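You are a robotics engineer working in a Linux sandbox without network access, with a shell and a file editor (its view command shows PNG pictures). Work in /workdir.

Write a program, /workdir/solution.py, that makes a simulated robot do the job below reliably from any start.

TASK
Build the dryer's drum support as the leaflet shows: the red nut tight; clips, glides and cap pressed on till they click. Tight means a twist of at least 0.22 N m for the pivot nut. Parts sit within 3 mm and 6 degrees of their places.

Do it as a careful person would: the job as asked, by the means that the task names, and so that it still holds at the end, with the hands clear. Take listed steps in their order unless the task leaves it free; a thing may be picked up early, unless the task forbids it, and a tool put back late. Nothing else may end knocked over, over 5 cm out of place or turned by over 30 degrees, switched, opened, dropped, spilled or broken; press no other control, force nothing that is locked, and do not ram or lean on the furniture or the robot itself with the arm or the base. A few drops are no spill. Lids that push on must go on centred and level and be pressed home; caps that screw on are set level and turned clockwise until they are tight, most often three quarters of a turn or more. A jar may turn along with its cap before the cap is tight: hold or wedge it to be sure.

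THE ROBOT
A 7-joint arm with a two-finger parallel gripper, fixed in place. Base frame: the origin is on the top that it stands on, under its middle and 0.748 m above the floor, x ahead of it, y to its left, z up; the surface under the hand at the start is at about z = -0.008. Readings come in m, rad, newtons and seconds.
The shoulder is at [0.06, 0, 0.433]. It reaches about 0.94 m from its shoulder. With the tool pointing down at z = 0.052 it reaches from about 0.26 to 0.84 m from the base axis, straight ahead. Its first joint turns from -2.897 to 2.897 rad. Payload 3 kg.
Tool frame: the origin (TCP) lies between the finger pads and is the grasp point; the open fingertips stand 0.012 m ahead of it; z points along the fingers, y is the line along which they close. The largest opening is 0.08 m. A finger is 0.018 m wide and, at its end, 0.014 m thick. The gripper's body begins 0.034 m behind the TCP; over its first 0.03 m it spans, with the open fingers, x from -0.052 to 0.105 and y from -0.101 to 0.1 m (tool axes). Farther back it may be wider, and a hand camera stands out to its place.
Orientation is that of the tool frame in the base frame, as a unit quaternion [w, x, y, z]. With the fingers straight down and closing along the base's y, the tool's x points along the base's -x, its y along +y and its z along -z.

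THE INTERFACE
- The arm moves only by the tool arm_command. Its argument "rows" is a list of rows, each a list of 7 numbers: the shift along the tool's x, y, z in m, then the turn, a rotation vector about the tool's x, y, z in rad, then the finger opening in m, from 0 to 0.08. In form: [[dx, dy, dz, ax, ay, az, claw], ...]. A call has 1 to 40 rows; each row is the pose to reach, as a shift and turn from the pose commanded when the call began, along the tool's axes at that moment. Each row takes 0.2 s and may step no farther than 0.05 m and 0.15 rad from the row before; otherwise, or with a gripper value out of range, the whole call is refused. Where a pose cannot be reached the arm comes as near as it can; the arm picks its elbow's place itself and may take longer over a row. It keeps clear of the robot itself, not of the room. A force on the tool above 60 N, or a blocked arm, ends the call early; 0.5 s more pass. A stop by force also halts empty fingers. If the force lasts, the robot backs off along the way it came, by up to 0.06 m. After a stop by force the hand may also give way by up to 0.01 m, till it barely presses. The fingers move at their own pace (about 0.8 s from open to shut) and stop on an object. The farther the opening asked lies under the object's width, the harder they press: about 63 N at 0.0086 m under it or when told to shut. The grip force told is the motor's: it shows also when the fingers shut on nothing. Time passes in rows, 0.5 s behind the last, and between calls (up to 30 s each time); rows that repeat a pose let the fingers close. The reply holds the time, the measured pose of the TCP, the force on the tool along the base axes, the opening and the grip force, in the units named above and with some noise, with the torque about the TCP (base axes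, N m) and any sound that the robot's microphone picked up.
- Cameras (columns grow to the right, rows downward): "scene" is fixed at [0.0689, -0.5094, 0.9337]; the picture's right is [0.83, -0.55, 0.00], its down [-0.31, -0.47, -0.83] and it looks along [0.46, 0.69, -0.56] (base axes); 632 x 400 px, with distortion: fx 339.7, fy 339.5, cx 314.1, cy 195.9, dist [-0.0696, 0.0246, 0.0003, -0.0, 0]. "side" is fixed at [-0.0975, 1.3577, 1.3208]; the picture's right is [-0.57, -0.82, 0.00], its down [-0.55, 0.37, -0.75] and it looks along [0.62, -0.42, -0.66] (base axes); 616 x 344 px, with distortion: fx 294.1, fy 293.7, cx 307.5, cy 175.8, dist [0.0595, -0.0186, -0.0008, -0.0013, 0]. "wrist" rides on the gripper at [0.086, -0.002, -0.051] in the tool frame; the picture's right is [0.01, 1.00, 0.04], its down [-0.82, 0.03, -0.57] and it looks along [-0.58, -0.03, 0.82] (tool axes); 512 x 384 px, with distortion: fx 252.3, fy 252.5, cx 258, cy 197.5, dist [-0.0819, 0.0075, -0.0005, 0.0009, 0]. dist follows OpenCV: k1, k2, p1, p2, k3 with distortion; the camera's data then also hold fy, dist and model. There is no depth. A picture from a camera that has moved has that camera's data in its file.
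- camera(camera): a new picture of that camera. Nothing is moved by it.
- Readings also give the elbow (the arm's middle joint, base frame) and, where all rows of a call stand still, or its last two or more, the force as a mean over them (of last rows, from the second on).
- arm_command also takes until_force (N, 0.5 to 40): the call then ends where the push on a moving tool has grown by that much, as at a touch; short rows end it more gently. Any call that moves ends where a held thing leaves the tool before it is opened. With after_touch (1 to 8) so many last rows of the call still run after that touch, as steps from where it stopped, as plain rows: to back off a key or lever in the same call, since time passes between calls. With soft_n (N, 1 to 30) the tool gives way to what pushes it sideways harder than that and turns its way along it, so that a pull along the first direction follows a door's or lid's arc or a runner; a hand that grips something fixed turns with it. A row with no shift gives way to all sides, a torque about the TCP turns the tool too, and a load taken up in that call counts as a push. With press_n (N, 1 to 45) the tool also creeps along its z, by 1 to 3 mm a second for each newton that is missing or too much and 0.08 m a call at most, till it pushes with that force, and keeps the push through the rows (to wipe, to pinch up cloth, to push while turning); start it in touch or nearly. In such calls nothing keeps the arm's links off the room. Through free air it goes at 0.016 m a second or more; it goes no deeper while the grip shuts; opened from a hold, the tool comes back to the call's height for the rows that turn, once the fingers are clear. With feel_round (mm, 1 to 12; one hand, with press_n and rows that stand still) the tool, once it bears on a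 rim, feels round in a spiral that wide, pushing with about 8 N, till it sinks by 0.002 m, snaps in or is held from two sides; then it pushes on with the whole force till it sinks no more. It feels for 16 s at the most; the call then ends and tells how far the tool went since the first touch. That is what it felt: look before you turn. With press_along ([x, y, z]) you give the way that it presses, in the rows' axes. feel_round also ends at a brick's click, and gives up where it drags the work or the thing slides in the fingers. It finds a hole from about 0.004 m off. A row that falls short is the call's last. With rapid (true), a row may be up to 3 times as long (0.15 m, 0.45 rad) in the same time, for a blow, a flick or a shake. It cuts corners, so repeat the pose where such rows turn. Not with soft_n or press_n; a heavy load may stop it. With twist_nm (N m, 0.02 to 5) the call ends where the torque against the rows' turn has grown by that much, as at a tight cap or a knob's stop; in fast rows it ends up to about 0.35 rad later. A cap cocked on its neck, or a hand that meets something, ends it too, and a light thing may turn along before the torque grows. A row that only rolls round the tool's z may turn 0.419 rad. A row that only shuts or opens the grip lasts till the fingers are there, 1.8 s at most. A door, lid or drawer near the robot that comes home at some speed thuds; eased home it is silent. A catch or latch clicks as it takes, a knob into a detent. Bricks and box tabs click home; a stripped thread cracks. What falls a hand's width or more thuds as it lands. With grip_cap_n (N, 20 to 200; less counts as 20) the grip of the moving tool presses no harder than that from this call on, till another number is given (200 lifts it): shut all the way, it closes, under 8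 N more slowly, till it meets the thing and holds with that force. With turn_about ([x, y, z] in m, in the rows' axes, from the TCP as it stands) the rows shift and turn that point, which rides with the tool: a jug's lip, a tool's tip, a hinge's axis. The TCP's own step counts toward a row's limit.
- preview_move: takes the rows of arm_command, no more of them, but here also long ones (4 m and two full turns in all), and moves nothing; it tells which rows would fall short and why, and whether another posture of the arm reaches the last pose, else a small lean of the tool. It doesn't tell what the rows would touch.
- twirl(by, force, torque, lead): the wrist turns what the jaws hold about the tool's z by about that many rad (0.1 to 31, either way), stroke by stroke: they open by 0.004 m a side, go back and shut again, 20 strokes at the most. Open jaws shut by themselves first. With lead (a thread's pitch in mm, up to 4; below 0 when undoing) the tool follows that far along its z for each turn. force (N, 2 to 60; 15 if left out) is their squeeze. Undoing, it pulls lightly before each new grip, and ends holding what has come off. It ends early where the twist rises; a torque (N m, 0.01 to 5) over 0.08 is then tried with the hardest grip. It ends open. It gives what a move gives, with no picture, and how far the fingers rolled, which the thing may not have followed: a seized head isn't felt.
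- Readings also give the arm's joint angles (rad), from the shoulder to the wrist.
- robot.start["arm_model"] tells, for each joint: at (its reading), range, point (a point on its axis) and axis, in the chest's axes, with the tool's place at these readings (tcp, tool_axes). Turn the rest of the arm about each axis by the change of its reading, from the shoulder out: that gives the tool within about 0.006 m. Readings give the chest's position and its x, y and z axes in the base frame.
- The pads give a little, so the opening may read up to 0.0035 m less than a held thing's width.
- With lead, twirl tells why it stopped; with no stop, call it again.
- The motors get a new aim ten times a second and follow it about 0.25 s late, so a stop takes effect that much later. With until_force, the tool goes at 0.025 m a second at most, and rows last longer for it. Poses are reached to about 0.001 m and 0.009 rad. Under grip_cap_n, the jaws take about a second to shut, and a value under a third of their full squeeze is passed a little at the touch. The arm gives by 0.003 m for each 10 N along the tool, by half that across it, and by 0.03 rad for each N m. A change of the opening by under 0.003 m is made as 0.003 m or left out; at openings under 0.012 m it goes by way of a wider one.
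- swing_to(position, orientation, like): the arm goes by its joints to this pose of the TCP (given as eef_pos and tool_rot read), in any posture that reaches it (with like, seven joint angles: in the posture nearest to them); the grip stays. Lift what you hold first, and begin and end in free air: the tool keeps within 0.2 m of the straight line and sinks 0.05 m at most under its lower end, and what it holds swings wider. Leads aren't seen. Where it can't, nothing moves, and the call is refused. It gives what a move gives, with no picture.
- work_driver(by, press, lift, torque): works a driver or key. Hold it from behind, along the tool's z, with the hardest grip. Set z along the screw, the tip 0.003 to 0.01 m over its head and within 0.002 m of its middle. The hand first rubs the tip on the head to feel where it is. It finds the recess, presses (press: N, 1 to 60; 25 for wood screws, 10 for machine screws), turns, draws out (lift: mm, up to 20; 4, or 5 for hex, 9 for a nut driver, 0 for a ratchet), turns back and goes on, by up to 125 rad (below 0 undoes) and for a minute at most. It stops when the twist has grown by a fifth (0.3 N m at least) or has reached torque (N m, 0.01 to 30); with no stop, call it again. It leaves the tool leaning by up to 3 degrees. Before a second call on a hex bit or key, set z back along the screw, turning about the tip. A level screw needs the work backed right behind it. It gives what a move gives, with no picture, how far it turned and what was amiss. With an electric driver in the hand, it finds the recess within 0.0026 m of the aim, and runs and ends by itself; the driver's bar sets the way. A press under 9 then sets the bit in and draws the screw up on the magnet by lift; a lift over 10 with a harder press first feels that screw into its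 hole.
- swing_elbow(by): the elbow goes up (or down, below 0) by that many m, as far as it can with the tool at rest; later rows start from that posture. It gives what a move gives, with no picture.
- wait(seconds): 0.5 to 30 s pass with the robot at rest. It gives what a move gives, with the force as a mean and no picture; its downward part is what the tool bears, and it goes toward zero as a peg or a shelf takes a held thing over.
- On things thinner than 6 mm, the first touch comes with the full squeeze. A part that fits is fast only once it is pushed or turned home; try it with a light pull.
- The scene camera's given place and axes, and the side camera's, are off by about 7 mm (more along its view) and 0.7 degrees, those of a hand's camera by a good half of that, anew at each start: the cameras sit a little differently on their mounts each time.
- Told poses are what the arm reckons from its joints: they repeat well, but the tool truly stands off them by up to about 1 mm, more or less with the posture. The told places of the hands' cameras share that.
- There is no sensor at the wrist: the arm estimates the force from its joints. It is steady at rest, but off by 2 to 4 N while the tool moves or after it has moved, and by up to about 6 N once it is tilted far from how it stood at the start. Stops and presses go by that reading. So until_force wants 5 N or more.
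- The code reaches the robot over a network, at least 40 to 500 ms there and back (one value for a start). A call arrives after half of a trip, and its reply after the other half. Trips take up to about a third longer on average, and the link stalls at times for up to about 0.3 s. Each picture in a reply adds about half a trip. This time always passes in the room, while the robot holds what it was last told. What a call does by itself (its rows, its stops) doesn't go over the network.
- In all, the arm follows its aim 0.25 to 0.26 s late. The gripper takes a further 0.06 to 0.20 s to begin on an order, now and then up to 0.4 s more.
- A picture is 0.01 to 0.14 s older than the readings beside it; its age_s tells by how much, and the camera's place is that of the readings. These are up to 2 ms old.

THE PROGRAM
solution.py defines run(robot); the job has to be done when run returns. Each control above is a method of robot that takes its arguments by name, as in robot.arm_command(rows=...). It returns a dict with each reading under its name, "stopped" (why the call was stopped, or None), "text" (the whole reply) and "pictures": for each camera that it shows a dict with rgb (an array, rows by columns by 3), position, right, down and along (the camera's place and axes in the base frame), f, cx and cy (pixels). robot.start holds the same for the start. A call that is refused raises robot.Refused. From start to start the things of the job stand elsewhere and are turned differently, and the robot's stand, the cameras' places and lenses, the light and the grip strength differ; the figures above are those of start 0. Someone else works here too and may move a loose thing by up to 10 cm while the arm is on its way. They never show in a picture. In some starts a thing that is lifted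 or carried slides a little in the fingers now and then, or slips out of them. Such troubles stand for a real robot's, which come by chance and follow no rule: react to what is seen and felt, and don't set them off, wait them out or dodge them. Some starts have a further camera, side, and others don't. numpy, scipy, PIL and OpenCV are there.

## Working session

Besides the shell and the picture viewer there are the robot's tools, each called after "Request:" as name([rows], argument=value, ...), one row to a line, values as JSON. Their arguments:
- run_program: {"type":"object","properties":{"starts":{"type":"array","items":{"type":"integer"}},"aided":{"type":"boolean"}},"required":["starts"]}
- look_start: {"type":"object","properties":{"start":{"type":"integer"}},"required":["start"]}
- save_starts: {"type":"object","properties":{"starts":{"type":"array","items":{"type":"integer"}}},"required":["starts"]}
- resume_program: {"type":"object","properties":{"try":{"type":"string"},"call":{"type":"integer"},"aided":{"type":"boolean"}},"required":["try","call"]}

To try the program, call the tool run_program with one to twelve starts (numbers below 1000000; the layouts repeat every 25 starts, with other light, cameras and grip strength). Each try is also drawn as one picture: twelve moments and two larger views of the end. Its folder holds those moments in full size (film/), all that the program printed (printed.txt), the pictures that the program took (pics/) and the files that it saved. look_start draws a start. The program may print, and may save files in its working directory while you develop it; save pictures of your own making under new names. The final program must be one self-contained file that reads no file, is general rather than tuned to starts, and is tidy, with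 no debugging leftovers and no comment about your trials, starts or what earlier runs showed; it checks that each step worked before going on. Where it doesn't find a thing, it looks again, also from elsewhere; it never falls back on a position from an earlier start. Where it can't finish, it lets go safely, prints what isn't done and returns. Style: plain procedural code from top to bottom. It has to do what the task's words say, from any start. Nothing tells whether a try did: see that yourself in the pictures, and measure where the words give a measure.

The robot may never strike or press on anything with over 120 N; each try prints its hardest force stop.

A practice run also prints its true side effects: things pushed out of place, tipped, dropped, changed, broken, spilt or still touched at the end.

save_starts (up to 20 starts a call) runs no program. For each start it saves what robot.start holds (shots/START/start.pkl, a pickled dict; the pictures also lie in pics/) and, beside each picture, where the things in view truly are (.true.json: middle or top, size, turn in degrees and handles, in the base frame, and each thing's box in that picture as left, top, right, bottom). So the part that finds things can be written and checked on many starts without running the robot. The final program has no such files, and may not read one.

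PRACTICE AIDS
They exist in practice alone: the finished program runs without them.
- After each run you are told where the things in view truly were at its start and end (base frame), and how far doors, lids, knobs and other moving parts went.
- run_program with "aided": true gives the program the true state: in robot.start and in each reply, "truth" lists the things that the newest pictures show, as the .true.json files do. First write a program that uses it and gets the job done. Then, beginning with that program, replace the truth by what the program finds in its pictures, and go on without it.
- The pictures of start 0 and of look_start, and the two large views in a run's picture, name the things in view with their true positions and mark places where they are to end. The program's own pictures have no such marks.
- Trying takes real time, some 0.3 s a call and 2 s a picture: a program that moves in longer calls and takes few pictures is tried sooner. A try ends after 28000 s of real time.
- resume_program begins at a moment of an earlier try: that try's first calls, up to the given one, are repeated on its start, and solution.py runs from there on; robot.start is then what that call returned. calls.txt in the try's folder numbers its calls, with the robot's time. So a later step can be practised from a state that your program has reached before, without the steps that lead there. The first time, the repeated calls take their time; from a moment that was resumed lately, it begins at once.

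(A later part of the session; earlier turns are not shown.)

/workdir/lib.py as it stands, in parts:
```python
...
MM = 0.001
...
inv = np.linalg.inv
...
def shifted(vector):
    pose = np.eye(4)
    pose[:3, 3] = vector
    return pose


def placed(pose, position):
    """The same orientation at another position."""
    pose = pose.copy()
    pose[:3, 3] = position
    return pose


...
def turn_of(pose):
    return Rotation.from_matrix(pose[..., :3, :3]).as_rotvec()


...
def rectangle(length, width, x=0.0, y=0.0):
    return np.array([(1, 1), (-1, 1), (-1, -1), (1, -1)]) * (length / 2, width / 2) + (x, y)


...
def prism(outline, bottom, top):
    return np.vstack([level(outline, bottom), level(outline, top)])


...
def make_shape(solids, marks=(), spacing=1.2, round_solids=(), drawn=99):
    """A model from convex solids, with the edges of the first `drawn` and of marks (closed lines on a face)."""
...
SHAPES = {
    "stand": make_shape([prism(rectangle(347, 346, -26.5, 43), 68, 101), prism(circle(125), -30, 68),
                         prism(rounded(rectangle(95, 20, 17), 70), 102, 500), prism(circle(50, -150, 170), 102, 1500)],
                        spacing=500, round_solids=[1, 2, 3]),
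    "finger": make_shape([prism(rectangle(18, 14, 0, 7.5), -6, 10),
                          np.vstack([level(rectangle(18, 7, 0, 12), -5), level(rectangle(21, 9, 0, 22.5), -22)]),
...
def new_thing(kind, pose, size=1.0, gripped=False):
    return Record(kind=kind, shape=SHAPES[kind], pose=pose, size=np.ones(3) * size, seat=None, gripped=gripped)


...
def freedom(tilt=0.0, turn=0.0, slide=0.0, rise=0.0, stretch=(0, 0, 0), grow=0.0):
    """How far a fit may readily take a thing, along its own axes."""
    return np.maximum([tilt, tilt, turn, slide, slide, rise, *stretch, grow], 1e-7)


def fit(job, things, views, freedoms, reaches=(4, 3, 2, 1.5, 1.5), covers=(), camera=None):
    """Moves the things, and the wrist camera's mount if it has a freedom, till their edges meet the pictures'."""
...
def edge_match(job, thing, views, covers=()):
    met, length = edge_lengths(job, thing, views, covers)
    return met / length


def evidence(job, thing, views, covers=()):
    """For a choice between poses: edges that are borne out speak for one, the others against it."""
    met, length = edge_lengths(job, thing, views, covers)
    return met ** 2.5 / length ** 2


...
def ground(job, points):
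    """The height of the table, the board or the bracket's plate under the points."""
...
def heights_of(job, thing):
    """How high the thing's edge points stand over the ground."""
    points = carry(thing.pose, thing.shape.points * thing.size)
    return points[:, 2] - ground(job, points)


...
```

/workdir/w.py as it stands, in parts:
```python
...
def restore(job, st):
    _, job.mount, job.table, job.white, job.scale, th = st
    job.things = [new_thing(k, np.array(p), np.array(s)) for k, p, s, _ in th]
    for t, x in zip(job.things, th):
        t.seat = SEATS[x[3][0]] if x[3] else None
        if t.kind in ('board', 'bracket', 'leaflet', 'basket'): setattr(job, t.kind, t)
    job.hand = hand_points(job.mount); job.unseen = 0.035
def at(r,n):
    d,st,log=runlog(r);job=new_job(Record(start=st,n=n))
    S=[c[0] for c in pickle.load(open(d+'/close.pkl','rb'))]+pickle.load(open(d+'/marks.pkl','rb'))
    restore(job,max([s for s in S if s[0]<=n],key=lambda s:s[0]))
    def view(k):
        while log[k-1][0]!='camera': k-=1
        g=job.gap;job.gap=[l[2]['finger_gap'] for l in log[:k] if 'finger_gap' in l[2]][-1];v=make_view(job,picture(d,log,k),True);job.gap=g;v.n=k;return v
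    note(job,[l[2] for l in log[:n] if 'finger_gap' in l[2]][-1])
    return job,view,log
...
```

Request:
run_program(starts=[2,5,19,102,105,119], aided=true)

```text
start 2: the program ran to its end; ended at 428 s after 327 calls; force stops 0; side effects: none; picture: runs/034_start2/film.png
truly, at the start (base frame, m): drum support bracket middle [0.424, 0.238, 0.037], turned -125.0 degrees; idler arm middle [0.596, 0.186, 0.021], turned 56.0 degrees; idler pulley middle [0.515, 0.022, 0.007], turned 43.0 degrees; brass spacer middle [0.587, 0.4, 0.006], turned -127.0 degrees; drum roller middle [0.649, 0.305, 0.016], turned 119.0 degrees; fiber washer middle [0.608, 0.469, 0.01], turned 81.0 degrees; brass spacer middle [0.708, 0.47, -0.003], turned 108.0 degrees; drum roller middle [0.458, 0.5, 0.006], turned -116.0 degrees; fiber washer middle [0.556, 0.513, 0.01], turned -128.0 degrees; pivot nut middle [0.303, 0.025, 0.009], turned -8.0 degrees; axle cap middle [0.183, 0.094, -0.001], turned -132.0 degrees; triangle clip middle [0.209, -0.071, -0.005], turned 59.0 degrees; drum glide middle [0.252, 0.039, 0.009], turned 104.0 degrees; triangle clip middle [0.364, -0.173, -0.005], turned 13.0 degrees; drum glide middle [0.193, 0.161, 0.0], turned -105.0 degrees; drum support leaflet middle [0.694, -0.051, 0.123], turned -126.0 degrees
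truly, at the end (base frame, m): drum support bracket middle [0.424, 0.238, 0.037], turned -125.0 degrees; idler arm middle [0.596, 0.186, 0.021], turned 56.0 degrees; idler pulley middle [0.515, 0.022, 0.007], turned 43.0 degrees; brass spacer middle [0.587, 0.4, 0.006], turned -127.0 degrees; drum roller middle [0.649, 0.305, 0.016], turned 119.0 degrees; fiber washer middle [0.605, 0.467, 0.014], turned 151.0 degrees; brass spacer middle [0.708, 0.47, -0.003], turned 108.0 degrees; drum roller middle [0.458, 0.5, 0.006], turned -116.0 degrees; fiber washer middle [0.556, 0.512, 0.01], turned -130.0 degrees; pivot nut middle [0.303, 0.025, 0.009], turned -8.0 degrees; axle cap middle [0.183, 0.094, -0.001], turned -132.0 degrees; triangle clip middle [0.209, -0.071, -0.005], turned 59.0 degrees; drum glide middle [0.252, 0.039, 0.009], turned 104.0 degrees; triangle clip middle [0.364, -0.173, -0.005], turned 13.0 degrees; drum glide middle [0.193, 0.161, 0.0], turned -105.0 degrees; orange t-shirt middle [0.845, 0.544, 0.026], its own corners (two of the hem, then the upper outer ends) [[0.803, 0.477, -0.004], [0.838, 0.541, -0.004], [0.954, 0.528, -0.005], [0.751, 0.544, -0.005]], the middle of its top edge [0.913, 0.6, -0.001], 20% lying open
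truly, parts that move: brown carton left bottom flap turns from 90 (shut) to 0 (open) degrees: 0 at the start, 0 to 0 on the way, 0 at the end; brown carton left wall turns from 90 (shut) to 0 (open) degrees: 2 at the start, 2 to 2 on the way, 2 at the end
37

start 5: the program ran to its end; ended at 426 s after 342 calls; force stops 0; side effects: none; picture: runs/034_start5/film.png
truly, at the start (base frame, m): drum support bracket middle [0.328, -0.039, 0.044], turned -145.0 degrees; idler arm middle [0.483, -0.136, 0.029], turned 127.0 degrees; idler pulley middle [0.293, -0.211, 0.02], turned -110.0 degrees; brass spacer middle [0.731, 0.018, 0.006], turned -68.0 degrees; drum roller middle [0.56, -0.087, 0.024], turned 33.0 degrees; fiber washer middle [0.594, 0.113, 0.019], turned -138.0 degrees; brass spacer middle [0.686, 0.08, 0.006], turned -165.0 degrees; drum roller middle [0.524, 0.072, 0.024], turned -106.0 degrees; fiber washer middle [0.557, 0.168, 0.019], turned -115.0 degrees; pivot nut middle [0.155, -0.202, 0.018], turned 88.0 degrees; axle cap middle [0.211, -0.203, 0.017], turned -126.0 degrees; triangle clip middle [0.15, -0.398, 0.004], turned -134.0 degrees; drum glide middle [0.059, -0.27, 0.008], turned -61.0 degrees; triangle clip middle [0.207, -0.268, 0.014], turned 140.0 degrees; drum glide middle [0.073, -0.209, 0.018], turned 56.0 degrees; drum support leaflet middle [0.603, -0.327, 0.132], turned -145.0 degrees
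truly, at the end (base frame, m): drum support bracket middle [0.328, -0.039, 0.044], turned -145.0 degrees; idler arm middle [0.483, -0.136, 0.029], turned 127.0 degrees; idler pulley middle [0.293, -0.211, 0.02], turned -110.0 degrees; brass spacer middle [0.731, 0.018, 0.006], turned -68.0 degrees; drum roller middle [0.56, -0.087, 0.024], turned 33.0 degrees; fiber washer middle [0.593, 0.113, 0.019], turned -146.0 degrees; brass spacer middle [0.686, 0.08, 0.006], turned -165.0 degrees; drum roller middle [0.524, 0.072, 0.024], turned -106.0 degrees; fiber washer middle [0.559, 0.169, 0.018], turned -110.0 degrees; pivot nut middle [0.155, -0.202, 0.018], turned 88.0 degrees; axle cap middle [0.211, -0.203, 0.017], turned -126.0 degrees; triangle clip middle [0.15, -0.398, 0.004], turned -134.0 degrees; drum glide middle [0.059, -0.27, 0.008], turned -61.0 degrees; triangle clip middle [0.207, -0.268, 0.014], turned 140.0 degrees; drum glide middle [0.073, -0.209, 0.018], turned 56.0 degrees; orange t-shirt middle [0.84, 0.104, 0.034], its own corners (two of the hem, then the upper outer ends) [[0.778, 0.055, 0.005], [0.833, 0.103, 0.005], [0.936, 0.053, 0.005], [0.751, 0.135, 0.005]], the middle of its top edge [0.922, 0.134, 0.009], 20% lying open
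37

start 19: the program ran to its end; ended at 265 s after 204 calls; force stops 0; side effects: none; picture: runs/034_start19/film.png
truly, at the start (base frame, m): drum support bracket middle [0.432, -0.027, 0.043], turned -145.0 degrees; idler arm middle [0.538, -0.135, 0.028], turned 81.0 degrees; idler pulley middle [0.369, -0.266, 0.02], turned 161.0 degrees; brass spacer middle [0.836, -0.01, 0.005], turned -31.0 degrees; drum roller middle [0.646, -0.069, 0.024], turned 145.0 degrees; fiber washer middle [0.706, 0.131, 0.018], turned 7.0 degrees; brass spacer middle [0.742, 0.06, 0.015], turned -167.0 degrees; drum roller middle [0.564, 0.164, 0.024], turned -15.0 degrees; fiber washer middle [0.667, 0.184, 0.018], turned 47.0 degrees; pivot nut middle [0.292, -0.184, 0.017], turned 64.0 degrees; axle cap middle [0.133, -0.143, 0.017], turned 130.0 degrees; triangle clip middle [0.262, -0.319, 0.014], turned -89.0 degrees; drum glide middle [0.229, -0.115, 0.018], turned -50.0 degrees; triangle clip middle [0.231, -0.226, 0.014], turned 14.0 degrees; drum glide middle [0.197, -0.032, 0.008], turned -129.0 degrees; green work board middle [0.46, -0.056, 0.008], turned -149.0 degrees
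truly, at the end (base frame, m): drum support bracket middle [0.432, -0.027, 0.043], turned -145.0 degrees; idler arm middle [0.538, -0.136, 0.028], turned 81.0 degrees; idler pulley middle [0.369, -0.266, 0.02], turned 161.0 degrees; brass spacer middle [0.836, -0.01, 0.005], turned -31.0 degrees; drum roller middle [0.646, -0.07, 0.024], turned 145.0 degrees; fiber washer middle [0.715, 0.135, 0.015], turned 7.0 degrees; brass spacer middle [0.742, 0.059, 0.015], turned -167.0 degrees; drum roller middle [0.563, 0.163, 0.024], turned -15.0 degrees; fiber washer middle [0.66, 0.181, 0.022], turned -38.0 degrees; pivot nut middle [0.292, -0.184, 0.017], turned 64.0 degrees; axle cap middle [0.133, -0.144, 0.017], turned 130.0 degrees; triangle clip middle [0.262, -0.319, 0.014], turned -89.0 degrees; drum glide middle [0.229, -0.116, 0.018], turned -50.0 degrees; triangle clip middle [0.231, -0.227, 0.014], turned 14.0 degrees; drum glide middle [0.197, -0.032, 0.008], turned -129.0 degrees; orange t-shirt middle [0.948, 0.097, 0.036], its own corners (two of the hem, then the upper outer ends) [[0.882, 0.052, 0.005], [0.94, 0.096, 0.005], [1.04, 0.038, 0.005], [0.861, 0.135, 0.005]], the middle of its top edge [1.031, 0.12, 0.009], 21% lying open
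22

start 102: the program ran to its end; ended at 499 s after 318 calls; force stops 0; side effects: none; picture: runs/034_start102/film.png
truly, at the start (base frame, m): drum support bracket middle [0.424, 0.238, 0.037], turned -125.0 degrees; idler arm middle [0.596, 0.186, 0.021], turned 56.0 degrees; idler pulley middle [0.515, 0.022, 0.007], turned 42.0 degrees; brass spacer middle [0.587, 0.4, 0.006], turned -127.0 degrees; drum roller middle [0.649, 0.305, 0.016], turned 119.0 degrees; fiber washer middle [0.608, 0.469, 0.01], turned 81.0 degrees; brass spacer middle [0.708, 0.47, -0.003], turned 108.0 degrees; drum roller middle [0.458, 0.499, 0.011], turned -114.0 degrees; fiber washer middle [0.556, 0.513, 0.01], turned -128.0 degrees; pivot nut middle [0.303, 0.025, 0.009], turned -8.0 degrees; axle cap middle [0.183, 0.094, -0.001], turned -132.0 degrees; triangle clip middle [0.209, -0.071, -0.005], turned 59.0 degrees; drum glide middle [0.252, 0.039, 0.009], turned 104.0 degrees; triangle clip middle [0.364, -0.173, -0.005], turned 13.0 degrees; drum glide middle [0.193, 0.161, 0.0], turned -105.0 degrees; green work board middle [0.462, 0.211, -0.001], turned -125.0 degrees
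truly, at the end (base frame, m): drum support bracket middle [0.424, 0.238, 0.037], turned -125.0 degrees; idler arm middle [0.596, 0.186, 0.021], turned 56.0 degrees; idler pulley middle [0.515, 0.022, 0.007], turned 42.0 degrees; brass spacer middle [0.587, 0.4, 0.006], turned -127.0 degrees; drum roller middle [0.649, 0.305, 0.016], turned 119.0 degrees; fiber washer middle [0.602, 0.449, 0.002], turned -137.0 degrees; brass spacer middle [0.708, 0.47, -0.003], turned 108.0 degrees; drum roller middle [0.458, 0.499, 0.011], turned -114.0 degrees; fiber washer middle [0.556, 0.513, 0.01], turned -130.0 degrees; pivot nut middle [0.303, 0.025, 0.009], turned -8.0 degrees; axle cap middle [0.183, 0.094, -0.001], turned -132.0 degrees; triangle clip middle [0.209, -0.071, -0.005], turned 59.0 degrees; drum glide middle [0.252, 0.039, 0.009], turned 104.0 degrees; triangle clip middle [0.364, -0.173, -0.005], turned 13.0 degrees; drum glide middle [0.193, 0.161, 0.0], turned -105.0 degrees; orange t-shirt middle [0.845, 0.544, 0.026], its own corners (two of the hem, then the upper outer ends) [[0.803, 0.477, -0.004], [0.838, 0.541, -0.004], [0.954, 0.528, -0.005], [0.751, 0.544, -0.005]], the middle of its top edge [0.913, 0.6, -0.001], 20% lying open
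37

start 105: the program ran to its end; ended at 594 s after 386 calls; force stops 0; side effects: none; picture: runs/034_start105/film.png
truly, at the start (base frame, m): drum support bracket middle [0.328, -0.039, 0.044], turned -145.0 degrees; idler arm middle [0.483, -0.136, 0.029], turned 127.0 degrees; idler pulley middle [0.293, -0.211, 0.02], turned -110.0 degrees; brass spacer middle [0.731, 0.018, 0.006], turned -68.0 degrees; drum roller middle [0.56, -0.087, 0.024], turned 33.0 degrees; fiber washer middle [0.594, 0.113, 0.019], turned -138.0 degrees; brass spacer middle [0.686, 0.08, 0.006], turned -165.0 degrees; drum roller middle [0.524, 0.072, 0.024], turned -106.0 degrees; fiber washer middle [0.557, 0.168, 0.019], turned -115.0 degrees; pivot nut middle [0.155, -0.202, 0.018], turned 88.0 degrees; triangle clip middle [0.15, -0.398, 0.004], turned -134.0 degrees; drum glide middle [0.063, -0.274, 0.008], turned -57.0 degrees; triangle clip middle [0.207, -0.268, 0.014], turned 140.0 degrees; drum support leaflet middle [0.603, -0.327, 0.132], turned -145.0 degrees; green work board middle [0.367, -0.081, 0.009], turned -145.0 degrees
truly, at the end (base frame, m): drum support bracket middle [0.328, -0.039, 0.044], turned -145.0 degrees; idler arm middle [0.483, -0.136, 0.029], turned 127.0 degrees; idler pulley middle [0.293, -0.211, 0.02], turned -110.0 degrees; brass spacer middle [0.731, 0.018, 0.006], turned -68.0 degrees; drum roller middle [0.56, -0.087, 0.024], turned 33.0 degrees; fiber washer middle [0.594, 0.113, 0.019], turned -146.0 degrees; brass spacer middle [0.686, 0.08, 0.006], turned -165.0 degrees; drum roller middle [0.524, 0.072, 0.024], turned -106.0 degrees; fiber washer middle [0.56, 0.17, 0.018], turned -110.0 degrees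; pivot nut middle [0.155, -0.202, 0.018], turned 88.0 degrees; triangle clip middle [0.15, -0.398, 0.004], turned -134.0 degrees; drum glide middle [0.063, -0.274, 0.008], turned -57.0 degrees; triangle clip middle [0.207, -0.268, 0.014], turned 140.0 degrees; orange t-shirt middle [0.841, 0.103, 0.036], its own corners (two of the hem, then the upper outer ends) [[0.779, 0.054, 0.005], [0.834, 0.102, 0.005], [0.938, 0.051, 0.005], [0.752, 0.135, 0.005]], the middle of its top edge [0.923, 0.133, 0.008], 21% lying open; wash basin middle [0.844, 0.094, 0.028], turned -55.0 degrees; green work board middle [0.367, -0.081, 0.009], turned -145.0 degrees
42

start 119: the program ran to its end; ended at 321 s after 225 calls; force stops 0; side effects: none; picture: runs/034_start119/film.png
truly, at the start (base frame, m): drum support bracket middle [0.432, -0.027, 0.043], turned -145.0 degrees; idler arm middle [0.538, -0.135, 0.028], turned 81.0 degrees; idler pulley middle [0.369, -0.266, 0.02], turned 161.0 degrees; brass spacer middle [0.836, -0.009, 0.005], turned -31.0 degrees; drum roller middle [0.646, -0.069, 0.024], turned 145.0 degrees; fiber washer middle [0.706, 0.132, 0.018], turned 7.0 degrees; brass spacer middle [0.742, 0.06, 0.015], turned -167.0 degrees; drum roller middle [0.564, 0.164, 0.024], turned -15.0 degrees; fiber washer middle [0.667, 0.184, 0.018], turned 47.0 degrees; pivot nut middle [0.292, -0.184, 0.017], turned 64.0 degrees; axle cap middle [0.133, -0.143, 0.017], turned 130.0 degrees; triangle clip middle [0.262, -0.318, 0.014], turned -89.0 degrees; drum glide middle [0.229, -0.115, 0.018], turned -50.0 degrees; triangle clip middle [0.231, -0.226, 0.014], turned 14.0 degrees; drum glide middle [0.197, -0.032, 0.008], turned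 -128.0 degrees; drum support leaflet middle [0.59, -0.359, 0.132], turned -146.0 degrees
truly, at the end (base frame, m): drum support bracket middle [0.432, -0.027, 0.043], turned -145.0 degrees; idler arm middle [0.538, -0.135, 0.028], turned 81.0 degrees; idler pulley middle [0.369, -0.266, 0.02], turned 161.0 degrees; brass spacer middle [0.836, -0.009, 0.005], turned -31.0 degrees; drum roller middle [0.646, -0.069, 0.024], turned 145.0 degrees; fiber washer middle [0.71, 0.134, 0.016], turned 6.0 degrees; brass spacer middle [0.742, 0.06, 0.015], turned -167.0 degrees; drum roller middle [0.563, 0.164, 0.024], turned -15.0 degrees; fiber washer middle [0.591, 0.252, 0.001], turned -14.0 degrees; pivot nut middle [0.292, -0.184, 0.017], turned 64.0 degrees; axle cap middle [0.133, -0.143, 0.017], turned 130.0 degrees; triangle clip middle [0.262, -0.318, 0.014], turned -89.0 degrees; drum glide middle [0.229, -0.116, 0.018], turned -50.0 degrees; triangle clip middle [0.231, -0.226, 0.014], turned 14.0 degrees; drum glide middle [0.197, -0.032, 0.008], turned -128.0 degrees; orange t-shirt middle [0.947, 0.097, 0.036], its own corners (two of the hem, then the upper outer ends) [[0.881, 0.052, 0.005], [0.939, 0.096, 0.005], [1.04, 0.038, 0.005], [0.86, 0.134, 0.005]], the middle of its top edge [1.03, 0.121, 0.009], 21% lying open
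24
```

```bash
cd /workdir; cat > x7.py <<'E'
import pickle,glob,numpy as np,collections,sys
S=collections.defaultdict(list)
for f in sorted(glob.glob(f'runs/{sys.argv[1]}_*/trials.pkl')):
    for k,(lean,h,b,g1,g2,held,tilt,d) in enumerate(pickle.load(open(f,'rb'))):
        bad=g2 is None or g2<.02
        S[lean,h].append((bad,g1*1e3,held[1] if held else np.nan,bool(tilt and tilt>5)))
        if bad or tilt is None or tilt>5: print(f[9:17],k,lean,h,(b*1e3).round(1),g1,g2,held and held[1],tilt)
for key in sorted(S):
    a=np.array(S[key],float); ok=a[a[:,0]==0]
    print(*key,'n',len(a),'bad',int(a[:,0].sum()),'gap %.1f'%ok[:,1].mean(),'tilt %.1f max %.0f'%(np.nanmean(ok[:,2]),np.nanmax(ok[:,2])))
E
python3 x7.py 034
```

```text
start102 0 25 5.7 [-5.7  0.8  7.4] 0.0137 None None 82
start102 1 40 8.3 [-16.2   1.7  21.7] 0.0 None None 0
start102 10 40 3.7 [-17.    2.3  24.3] 0.0 None None 0
start102 15 40 5.7 [-18.2   1.6  24.1] 0.0 None None 0
start102 19 40 3.7 [-16.9   2.3  25.1] 0.0 None None 0
start102 20 40 5.7 [-24.8   3.9  30. ] 0.0 None None 0
start102 22 40 5.7 [-15.6   1.4  23.8] 0.0 None None 0
start102 30 40 5.7 [-17.7   1.   24.8] 0.0 None None 0
start105 26 15 5.7 [-4.2 -0.   7.6] 0.0248 0.0109 0 0
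start105 41 15 3.7 [-4.6  1.   8.8] 0.0262 0.0259 0 30
start119 1 40 8.3 [-3.8 -0.1  5.4] 0.0257 0.025 0 33
start119 23 40 3.7 [-6.2 -0.7  9.5] 0.0243 0.0238 0 29
start19/ 3 -20 3.7 [5.2 0.3 9.8] 0.0253 0.0246 0 37
start19/ 21 0 5.7 [0.8 0.5 6.3] 0.0189 None None 90
start2/t 0 -20 8.3 [ 3.2 -0.1  5.3] 0.0152 None None 90
start2/t 3 40 3.7 [-18.4   1.   24.7] 0.0 None None 0
start2/t 18 40 8.3 [-16.8   1.5  22.6] 0.0 None None 0
start2/t 22 40 5.7 [-16.3   1.4  22.4] 0.0 None None 0
start2/t 29 40 5.7 [-18.1   0.5  23.5] 0.0 None None 0
start5/t 36 25 8.3 [-4.7  0.5  3.8] 0.0263 0.0263 0 35
-20 3.7 n 16 bad 0 gap 25.1 tilt 0.2 max 1
-20 5.7 n 11 bad 0 gap 25.6 tilt 0.3 max 1
-20 8.3 n 18 bad 1 gap 25.3 tilt 0.4 max 5
0 3.7 n 12 bad 0 gap 25.4 tilt 0.2 max 1
0 5.7 n 10 bad 1 gap 25.6 tilt 0.2 max 1
0 8.3 n 11 bad 0 gap 24.8 tilt 0.4 max 3
15 3.7 n 13 bad 0 gap 25.4 tilt 0.2 max 1
15 5.7 n 14 bad 1 gap 25.7 tilt 0.4 max 3
15 8.3 n 11 bad 0 gap 25.6 tilt 0.1 max 1
25 3.7 n 12 bad 0 gap 25.2 tilt 0.2 max 1
25 5.7 n 19 bad 1 gap 25.1 tilt 0.1 max 1
25 8.3 n 14 bad 0 gap 25.6 tilt 0.1 max 1
40 3.7 n 13 bad 3 gap 24.8 tilt 0.1 max 1
40 5.7 n 15 bad 6 gap 24.8 tilt 0.1 max 1
40 8.3 n 10 bad 2 gap 25.2 tilt 0.1 max 1
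```

```bash
cd /workdir; grep -n -A22 "^def search" src/50_find.py; grep -A4 "^def flat_shifts\|^def best_of" src/50_find.py; grep -n "stick" src/*.py | cut -c1-170; cat > x8.py <<'E'
from w import *
import glob,lib
lib.SHAPES['stick']=make_shape([prism(rectangle(8,32),0,8)],spacing=1.5)
ims=[]
for d in sorted(glob.glob('/workdir/runs/0[123][04]_*/close.pkl')):
    d=os.path.dirname(d)
    if '010' in d: continue
    for st,kind,spot,vs,pose in pickle.load(open(d+'/close.pkl','rb')):
        if kind!='washer' or st[0]>260: continue
        job,view,log=at(d,st[0]); restore(job,st); w=new_thing('washer',pose,job.scale)
        if not .004<heights_of(job,w).min()<.012: continue
        V=[view(n) for n,g in vs]; job.things=[t for t in job.things if t.kind!='stick']+[w]
        base=placed(job.board.pose,w.pose[:3,3]); base[2,3]=ground(job,w.pose[:3,3])
        G=[new_thing('stick',base@shifted((x*MM,y*MM,0))) for x in(-3,0,3) for y in(-5,0,5)]
        for g in G: fit(job,[g],V,[freedom(0,0,.003)],(4,3,2,1.5),job.things)
        g=max(G,key=lambda g:evidence(job,g,V,job.things)); m0=edge_match(job,g,V,job.things); o0=(inv(base)@g.pose)[:2,3]*1e3
        fit(job,[g],V,[freedom(0,.03,.003,0,(.1,.1,.1))],(3,2,1.5,1.5),job.things)
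        print(d[-9:],st[0],o0.round(1),round(m0,2),'|',(g.size*(8,32,8)).round(1),round(np.degrees(turn_of(inv(base)@g.pose)[2])),round(edge_match(job,g,V,job.things),2),round(job.scale,2))
E
python3 -W ignore x8.py
```

```text
55:def search(job, guesses, views, shifts, slack):
56-    """Shifts each guess to where most of its edges meet edges of the pictures; gives the guesses' scores."""
57-    scores = []
58-    for guess in guesses:
59-        score = np.zeros(len(shifts))
60-        for view in views:
61-            edges = seen_edges(job, view, guess)
62-            if len(edges.pixels) > 5:
63-                along = np.cumsum(edges.lengths)
64-                some = np.searchsorted(along, (np.arange(56) + 0.5) / 56 * along[-1])
65-                points = carry(edges.into, edges.local[some]) + (shifts @ camera_pose(job, view)[:3, :3])[:, None]
66-                pixels = np.clip(np.rint(to_pixels(view, points)), 0, np.array(view.rgb.shape[1::-1]) - 1).astype(int)
67-                direction = np.rint(np.arctan2(*edges.normals[some].T[::-1]) * 8 / np.pi).astype(int) % 8
68-                met = edge_maps(view, slack)[direction, pixels[..., 1], pixels[..., 0]].mean(axis=1) / FULL
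69-                score += edges.share * (met - 0.3)
70-        guess.pose = shifted(shifts[np.argmax(score)]) @ guess.pose
71-        scores.append(score.max() / len(views))
72-    return np.array(scores)
73-
74-
75-def flat_shifts(reach, spacing):
76-    steps = np.arange(-round(reach / spacing), round(reach / spacing) + 1) * spacing
77-    return np.array([(x, y, 0) for x, y in product(steps, steps)])
def flat_shifts(reach, spacing):
    steps = np.arange(-round(reach / spacing), round(reach / spacing) + 1) * spacing
    return np.array([(x, y, 0) for x, y in product(steps, steps)])


def best_of(guesses, scores, count):
    return [guesses[k] for k in np.argsort(-np.array(scores))[:count]]


def rough_board(job, views):
src/31_models.py:24:    "stick": make_shape([prism(rectangle(8, 42), 0, STICK)], spacing=50),
src/55_parts.py:103:    low = [thing for thing in job.things if thing.kind in ("board", "bracket", "stick")]
src/55_parts.py:125:    """Groups of ways in which a part may lie at a spot, each with its tilt and its lift by a stick.
src/55_parts.py:195:def note_stick(job, part):
src/55_parts.py:196:    """A washer that is raised off the board lies on a stick, which runs across the board."""
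src/55_parts.py:198:        stick = new_thing("stick", placed(job.board.pose, part.pose[:3, 3] - Z * STICK * MM))
src/55_parts.py:199:        if all(norm(middle_of(thing) - middle_of(stick)) > 0.025 for thing in job.things if thing.kind == "stick"):
src/55_parts.py:200:            job.things.append(stick)
src/58_survey.py:71:        note_stick(job, part)
src/58_survey.py:108:    note_stick(job, part)
_start142 158 [-0.8  0.5] 0.49 | [ 7.4 30.8  7.4] 0 0.74 0.94
_start142 176 [2.1 4.1] 0.7 | [ 7.6 31.   7.4] -1 0.84 0.94
_start143 149 [-0.5 -0.9] 0.52 | [ 7.7 30.4  7.7] 0 0.65 0.95
_start143 166 [-2.4 -4.7] 0.36 | [ 7.6 29.8  8.1] 0 0.61 0.95
_start144 174 [ 2.2 -2.6] 0.71 | [ 7.4 32.2  7.3] 0 0.82 0.95
_start144 191 [-3.1 -2.2] 0.72 | [ 7.5 32.   7.9] 1 0.78 0.95
_start145 139 [-3.6 -3.9] 0.68 | [ 8.1 32.   7.6] 0 0.72 0.98
_start145 157 [ 2.6 -0. ] 0.53 | [ 7.5 30.9  7.3] 0 0.76 0.98
_start146 206 [ 2.1 -0.7] 0.52 | [ 7.5 31.7  7.5] 0 0.61 0.97
_start146 223 [2.6 0.1] 0.64 | [ 7.6 31.7  7.5] 0 0.71 0.97
_start147 164 [2.8 1.2] 0.56 | [ 7.8 30.5  7.6] 0 0.66 1.07
_start147 181 [1.5 3.3] 0.7 | [ 7.6 32.   7.9] 0 0.75 1.07
_start149 144 [0.4 1.1] 0.62 | [ 7.6 31.3  7.7] 0 0.68 1.02
_start149 164 [-1.3 -2.7] 0.64 | [ 7.7 30.4  7.4] 1 0.71 1.02
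_start165 154 [-0.8 -0.2] 0.55 | [ 7.5 32.   7.5] 0 0.64 1.03
_start165 171 [2.2 3.4] 0.71 | [ 7.5 32.2  7.3] -1 0.81 1.03
_start150 157 [-0.8 -3.1] 0.66 | [ 7.6 30.4  7.3] 0 0.84 0.97
_start150 177 [-0.4  4.3] 0.69 | [ 7.4 31.7  7.4] 0 0.74 0.97
_start152 161 [-3.6 -2.2] 0.74 | [ 7.7 32.5  7.9] 0 0.77 1.03
_start152 180 [1.5 2.7] 0.53 | [ 7.5 31.8  7.7] -1 0.59 1.03
_start156 151 [-2.  -2.8] 0.67 | [ 7.3 32.6  7.3] 0 0.83 0.95
_start156 168 [ 1.6 -1.6] 0.6 | [ 7.3 31.2  7.2] 0 0.79 0.95
_start159 146 [-2.8 -2.2] 0.5 | [ 8.3 30.   7.8] 0 0.71 0.98
_start159 164 [-0.5 -1.4] 0.44 | [ 8.2 30.1  7.8] 0 0.67 0.98
_start161 142 [-0.4  3.1] 0.71 | [ 7.8 32.   7.1] 0 0.86 0.92
_start161 154 [-0.5  3.3] 0.71 | [ 7.8 32.   7. ] 0 0.86 0.92
_start161 227 [-3.2  6.6] 0.67 | [ 8.  32.   6.8] 0 0.88 0.92
tart10014 185 [-2.1 -1.3] 0.43 | [ 8.  30.9  8.1] 0 0.53 0.99
tart10014 204 [-3.9 -0.6] 0.51 | [ 7.7 30.8  8.2] 0 0.56 0.99
tart10014 224 [ 0.7 -8. ] 0.74 | [ 7.7 32.4  7.7] 0 0.76 0.99
_start164 191 [-1.1 -1.4] 0.48 | [ 7.9 31.3  8. ] 1 0.5 0.98
_start164 209 [-0.8 -0.3] 0.43 | [ 7.7 32.6  7.7] 0 0.4 0.98
_start189 185 [-1.9 -1.3] 0.44 | [ 7.8 31.5  7.9] 0 0.53 0.99
_start189 203 [-3.4 -1.4] 0.53 | [ 7.8 29.5  7.9] -1 0.7 0.99
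start4004 163 [3.3 3.2] 0.7 | [ 7.8 32.   7.7] 0 0.71 1.06
start4004 181 [ 2.  -0.4] 0.61 | [ 7.9 31.6  7.7] 0 0.65 1.06
start6007 176 [ 1.2 -4.2] 0.67 | [ 7.7 31.1  7.9] 0 0.78 0.92
start6007 193 [-1.2 -1.3] 0.67 | [ 7.6 31.2  7.7] 1 0.74 0.92
tart28019 159 [ 2.2 -2.5] 0.69 | [ 7.5 32.2  7.4] 0 0.78 0.96
tart28019 176 [-3.1 -2.2] 0.72 | [ 7.7 31.3  8. ] 0 0.73 0.96
tart29020 159 [-4.1 -4.1] 0.61 | [ 7.9 30.6  7.8] 0 0.8 0.98
tart29020 178 [2.8 0.3] 0.62 | [ 7.6 31.2  7.4] 0 0.75 0.98
tart33014 169 [-1.7 -1.5] 0.51 | [ 7.7 31.5  7.8] 1 0.54 0.99
tart33014 187 [-3.6 -1.8] 0.47 | [ 7.8 29.9  7.9] 0 0.66 0.99
```

```bash
cd /workdir && wc -l src/* && cat build.py
```

```text
  107 src/00_head.py
  236 src/10_arm.py
  107 src/20_camera.py
   58 src/30_shapes.py
   64 src/31_models.py
  138 src/40_fit.py
  168 src/50_find.py
  232 src/55_parts.py
  128 src/58_survey.py
  164 src/60_plan.py
  120 src/70_handle.py
  198 src/75_mount.py
   57 src/80_job.py
 1777 total
import sys,glob
parts=[open(f).read().strip('\n') for f in sorted(glob.glob('/workdir/src/*.py'))]
text='\n\n\n'.join(parts)+'\n'
open('/workdir/lib.py','w').write(text)
if not sys.argv[1:]: text=''.join(l for l in text.splitlines(True) if not l.rstrip().endswith('#dev'))
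for f in sys.argv[1:]: text+='\n\n'+open(f).read()
open('/workdir/solution.py','w').write(text)
```

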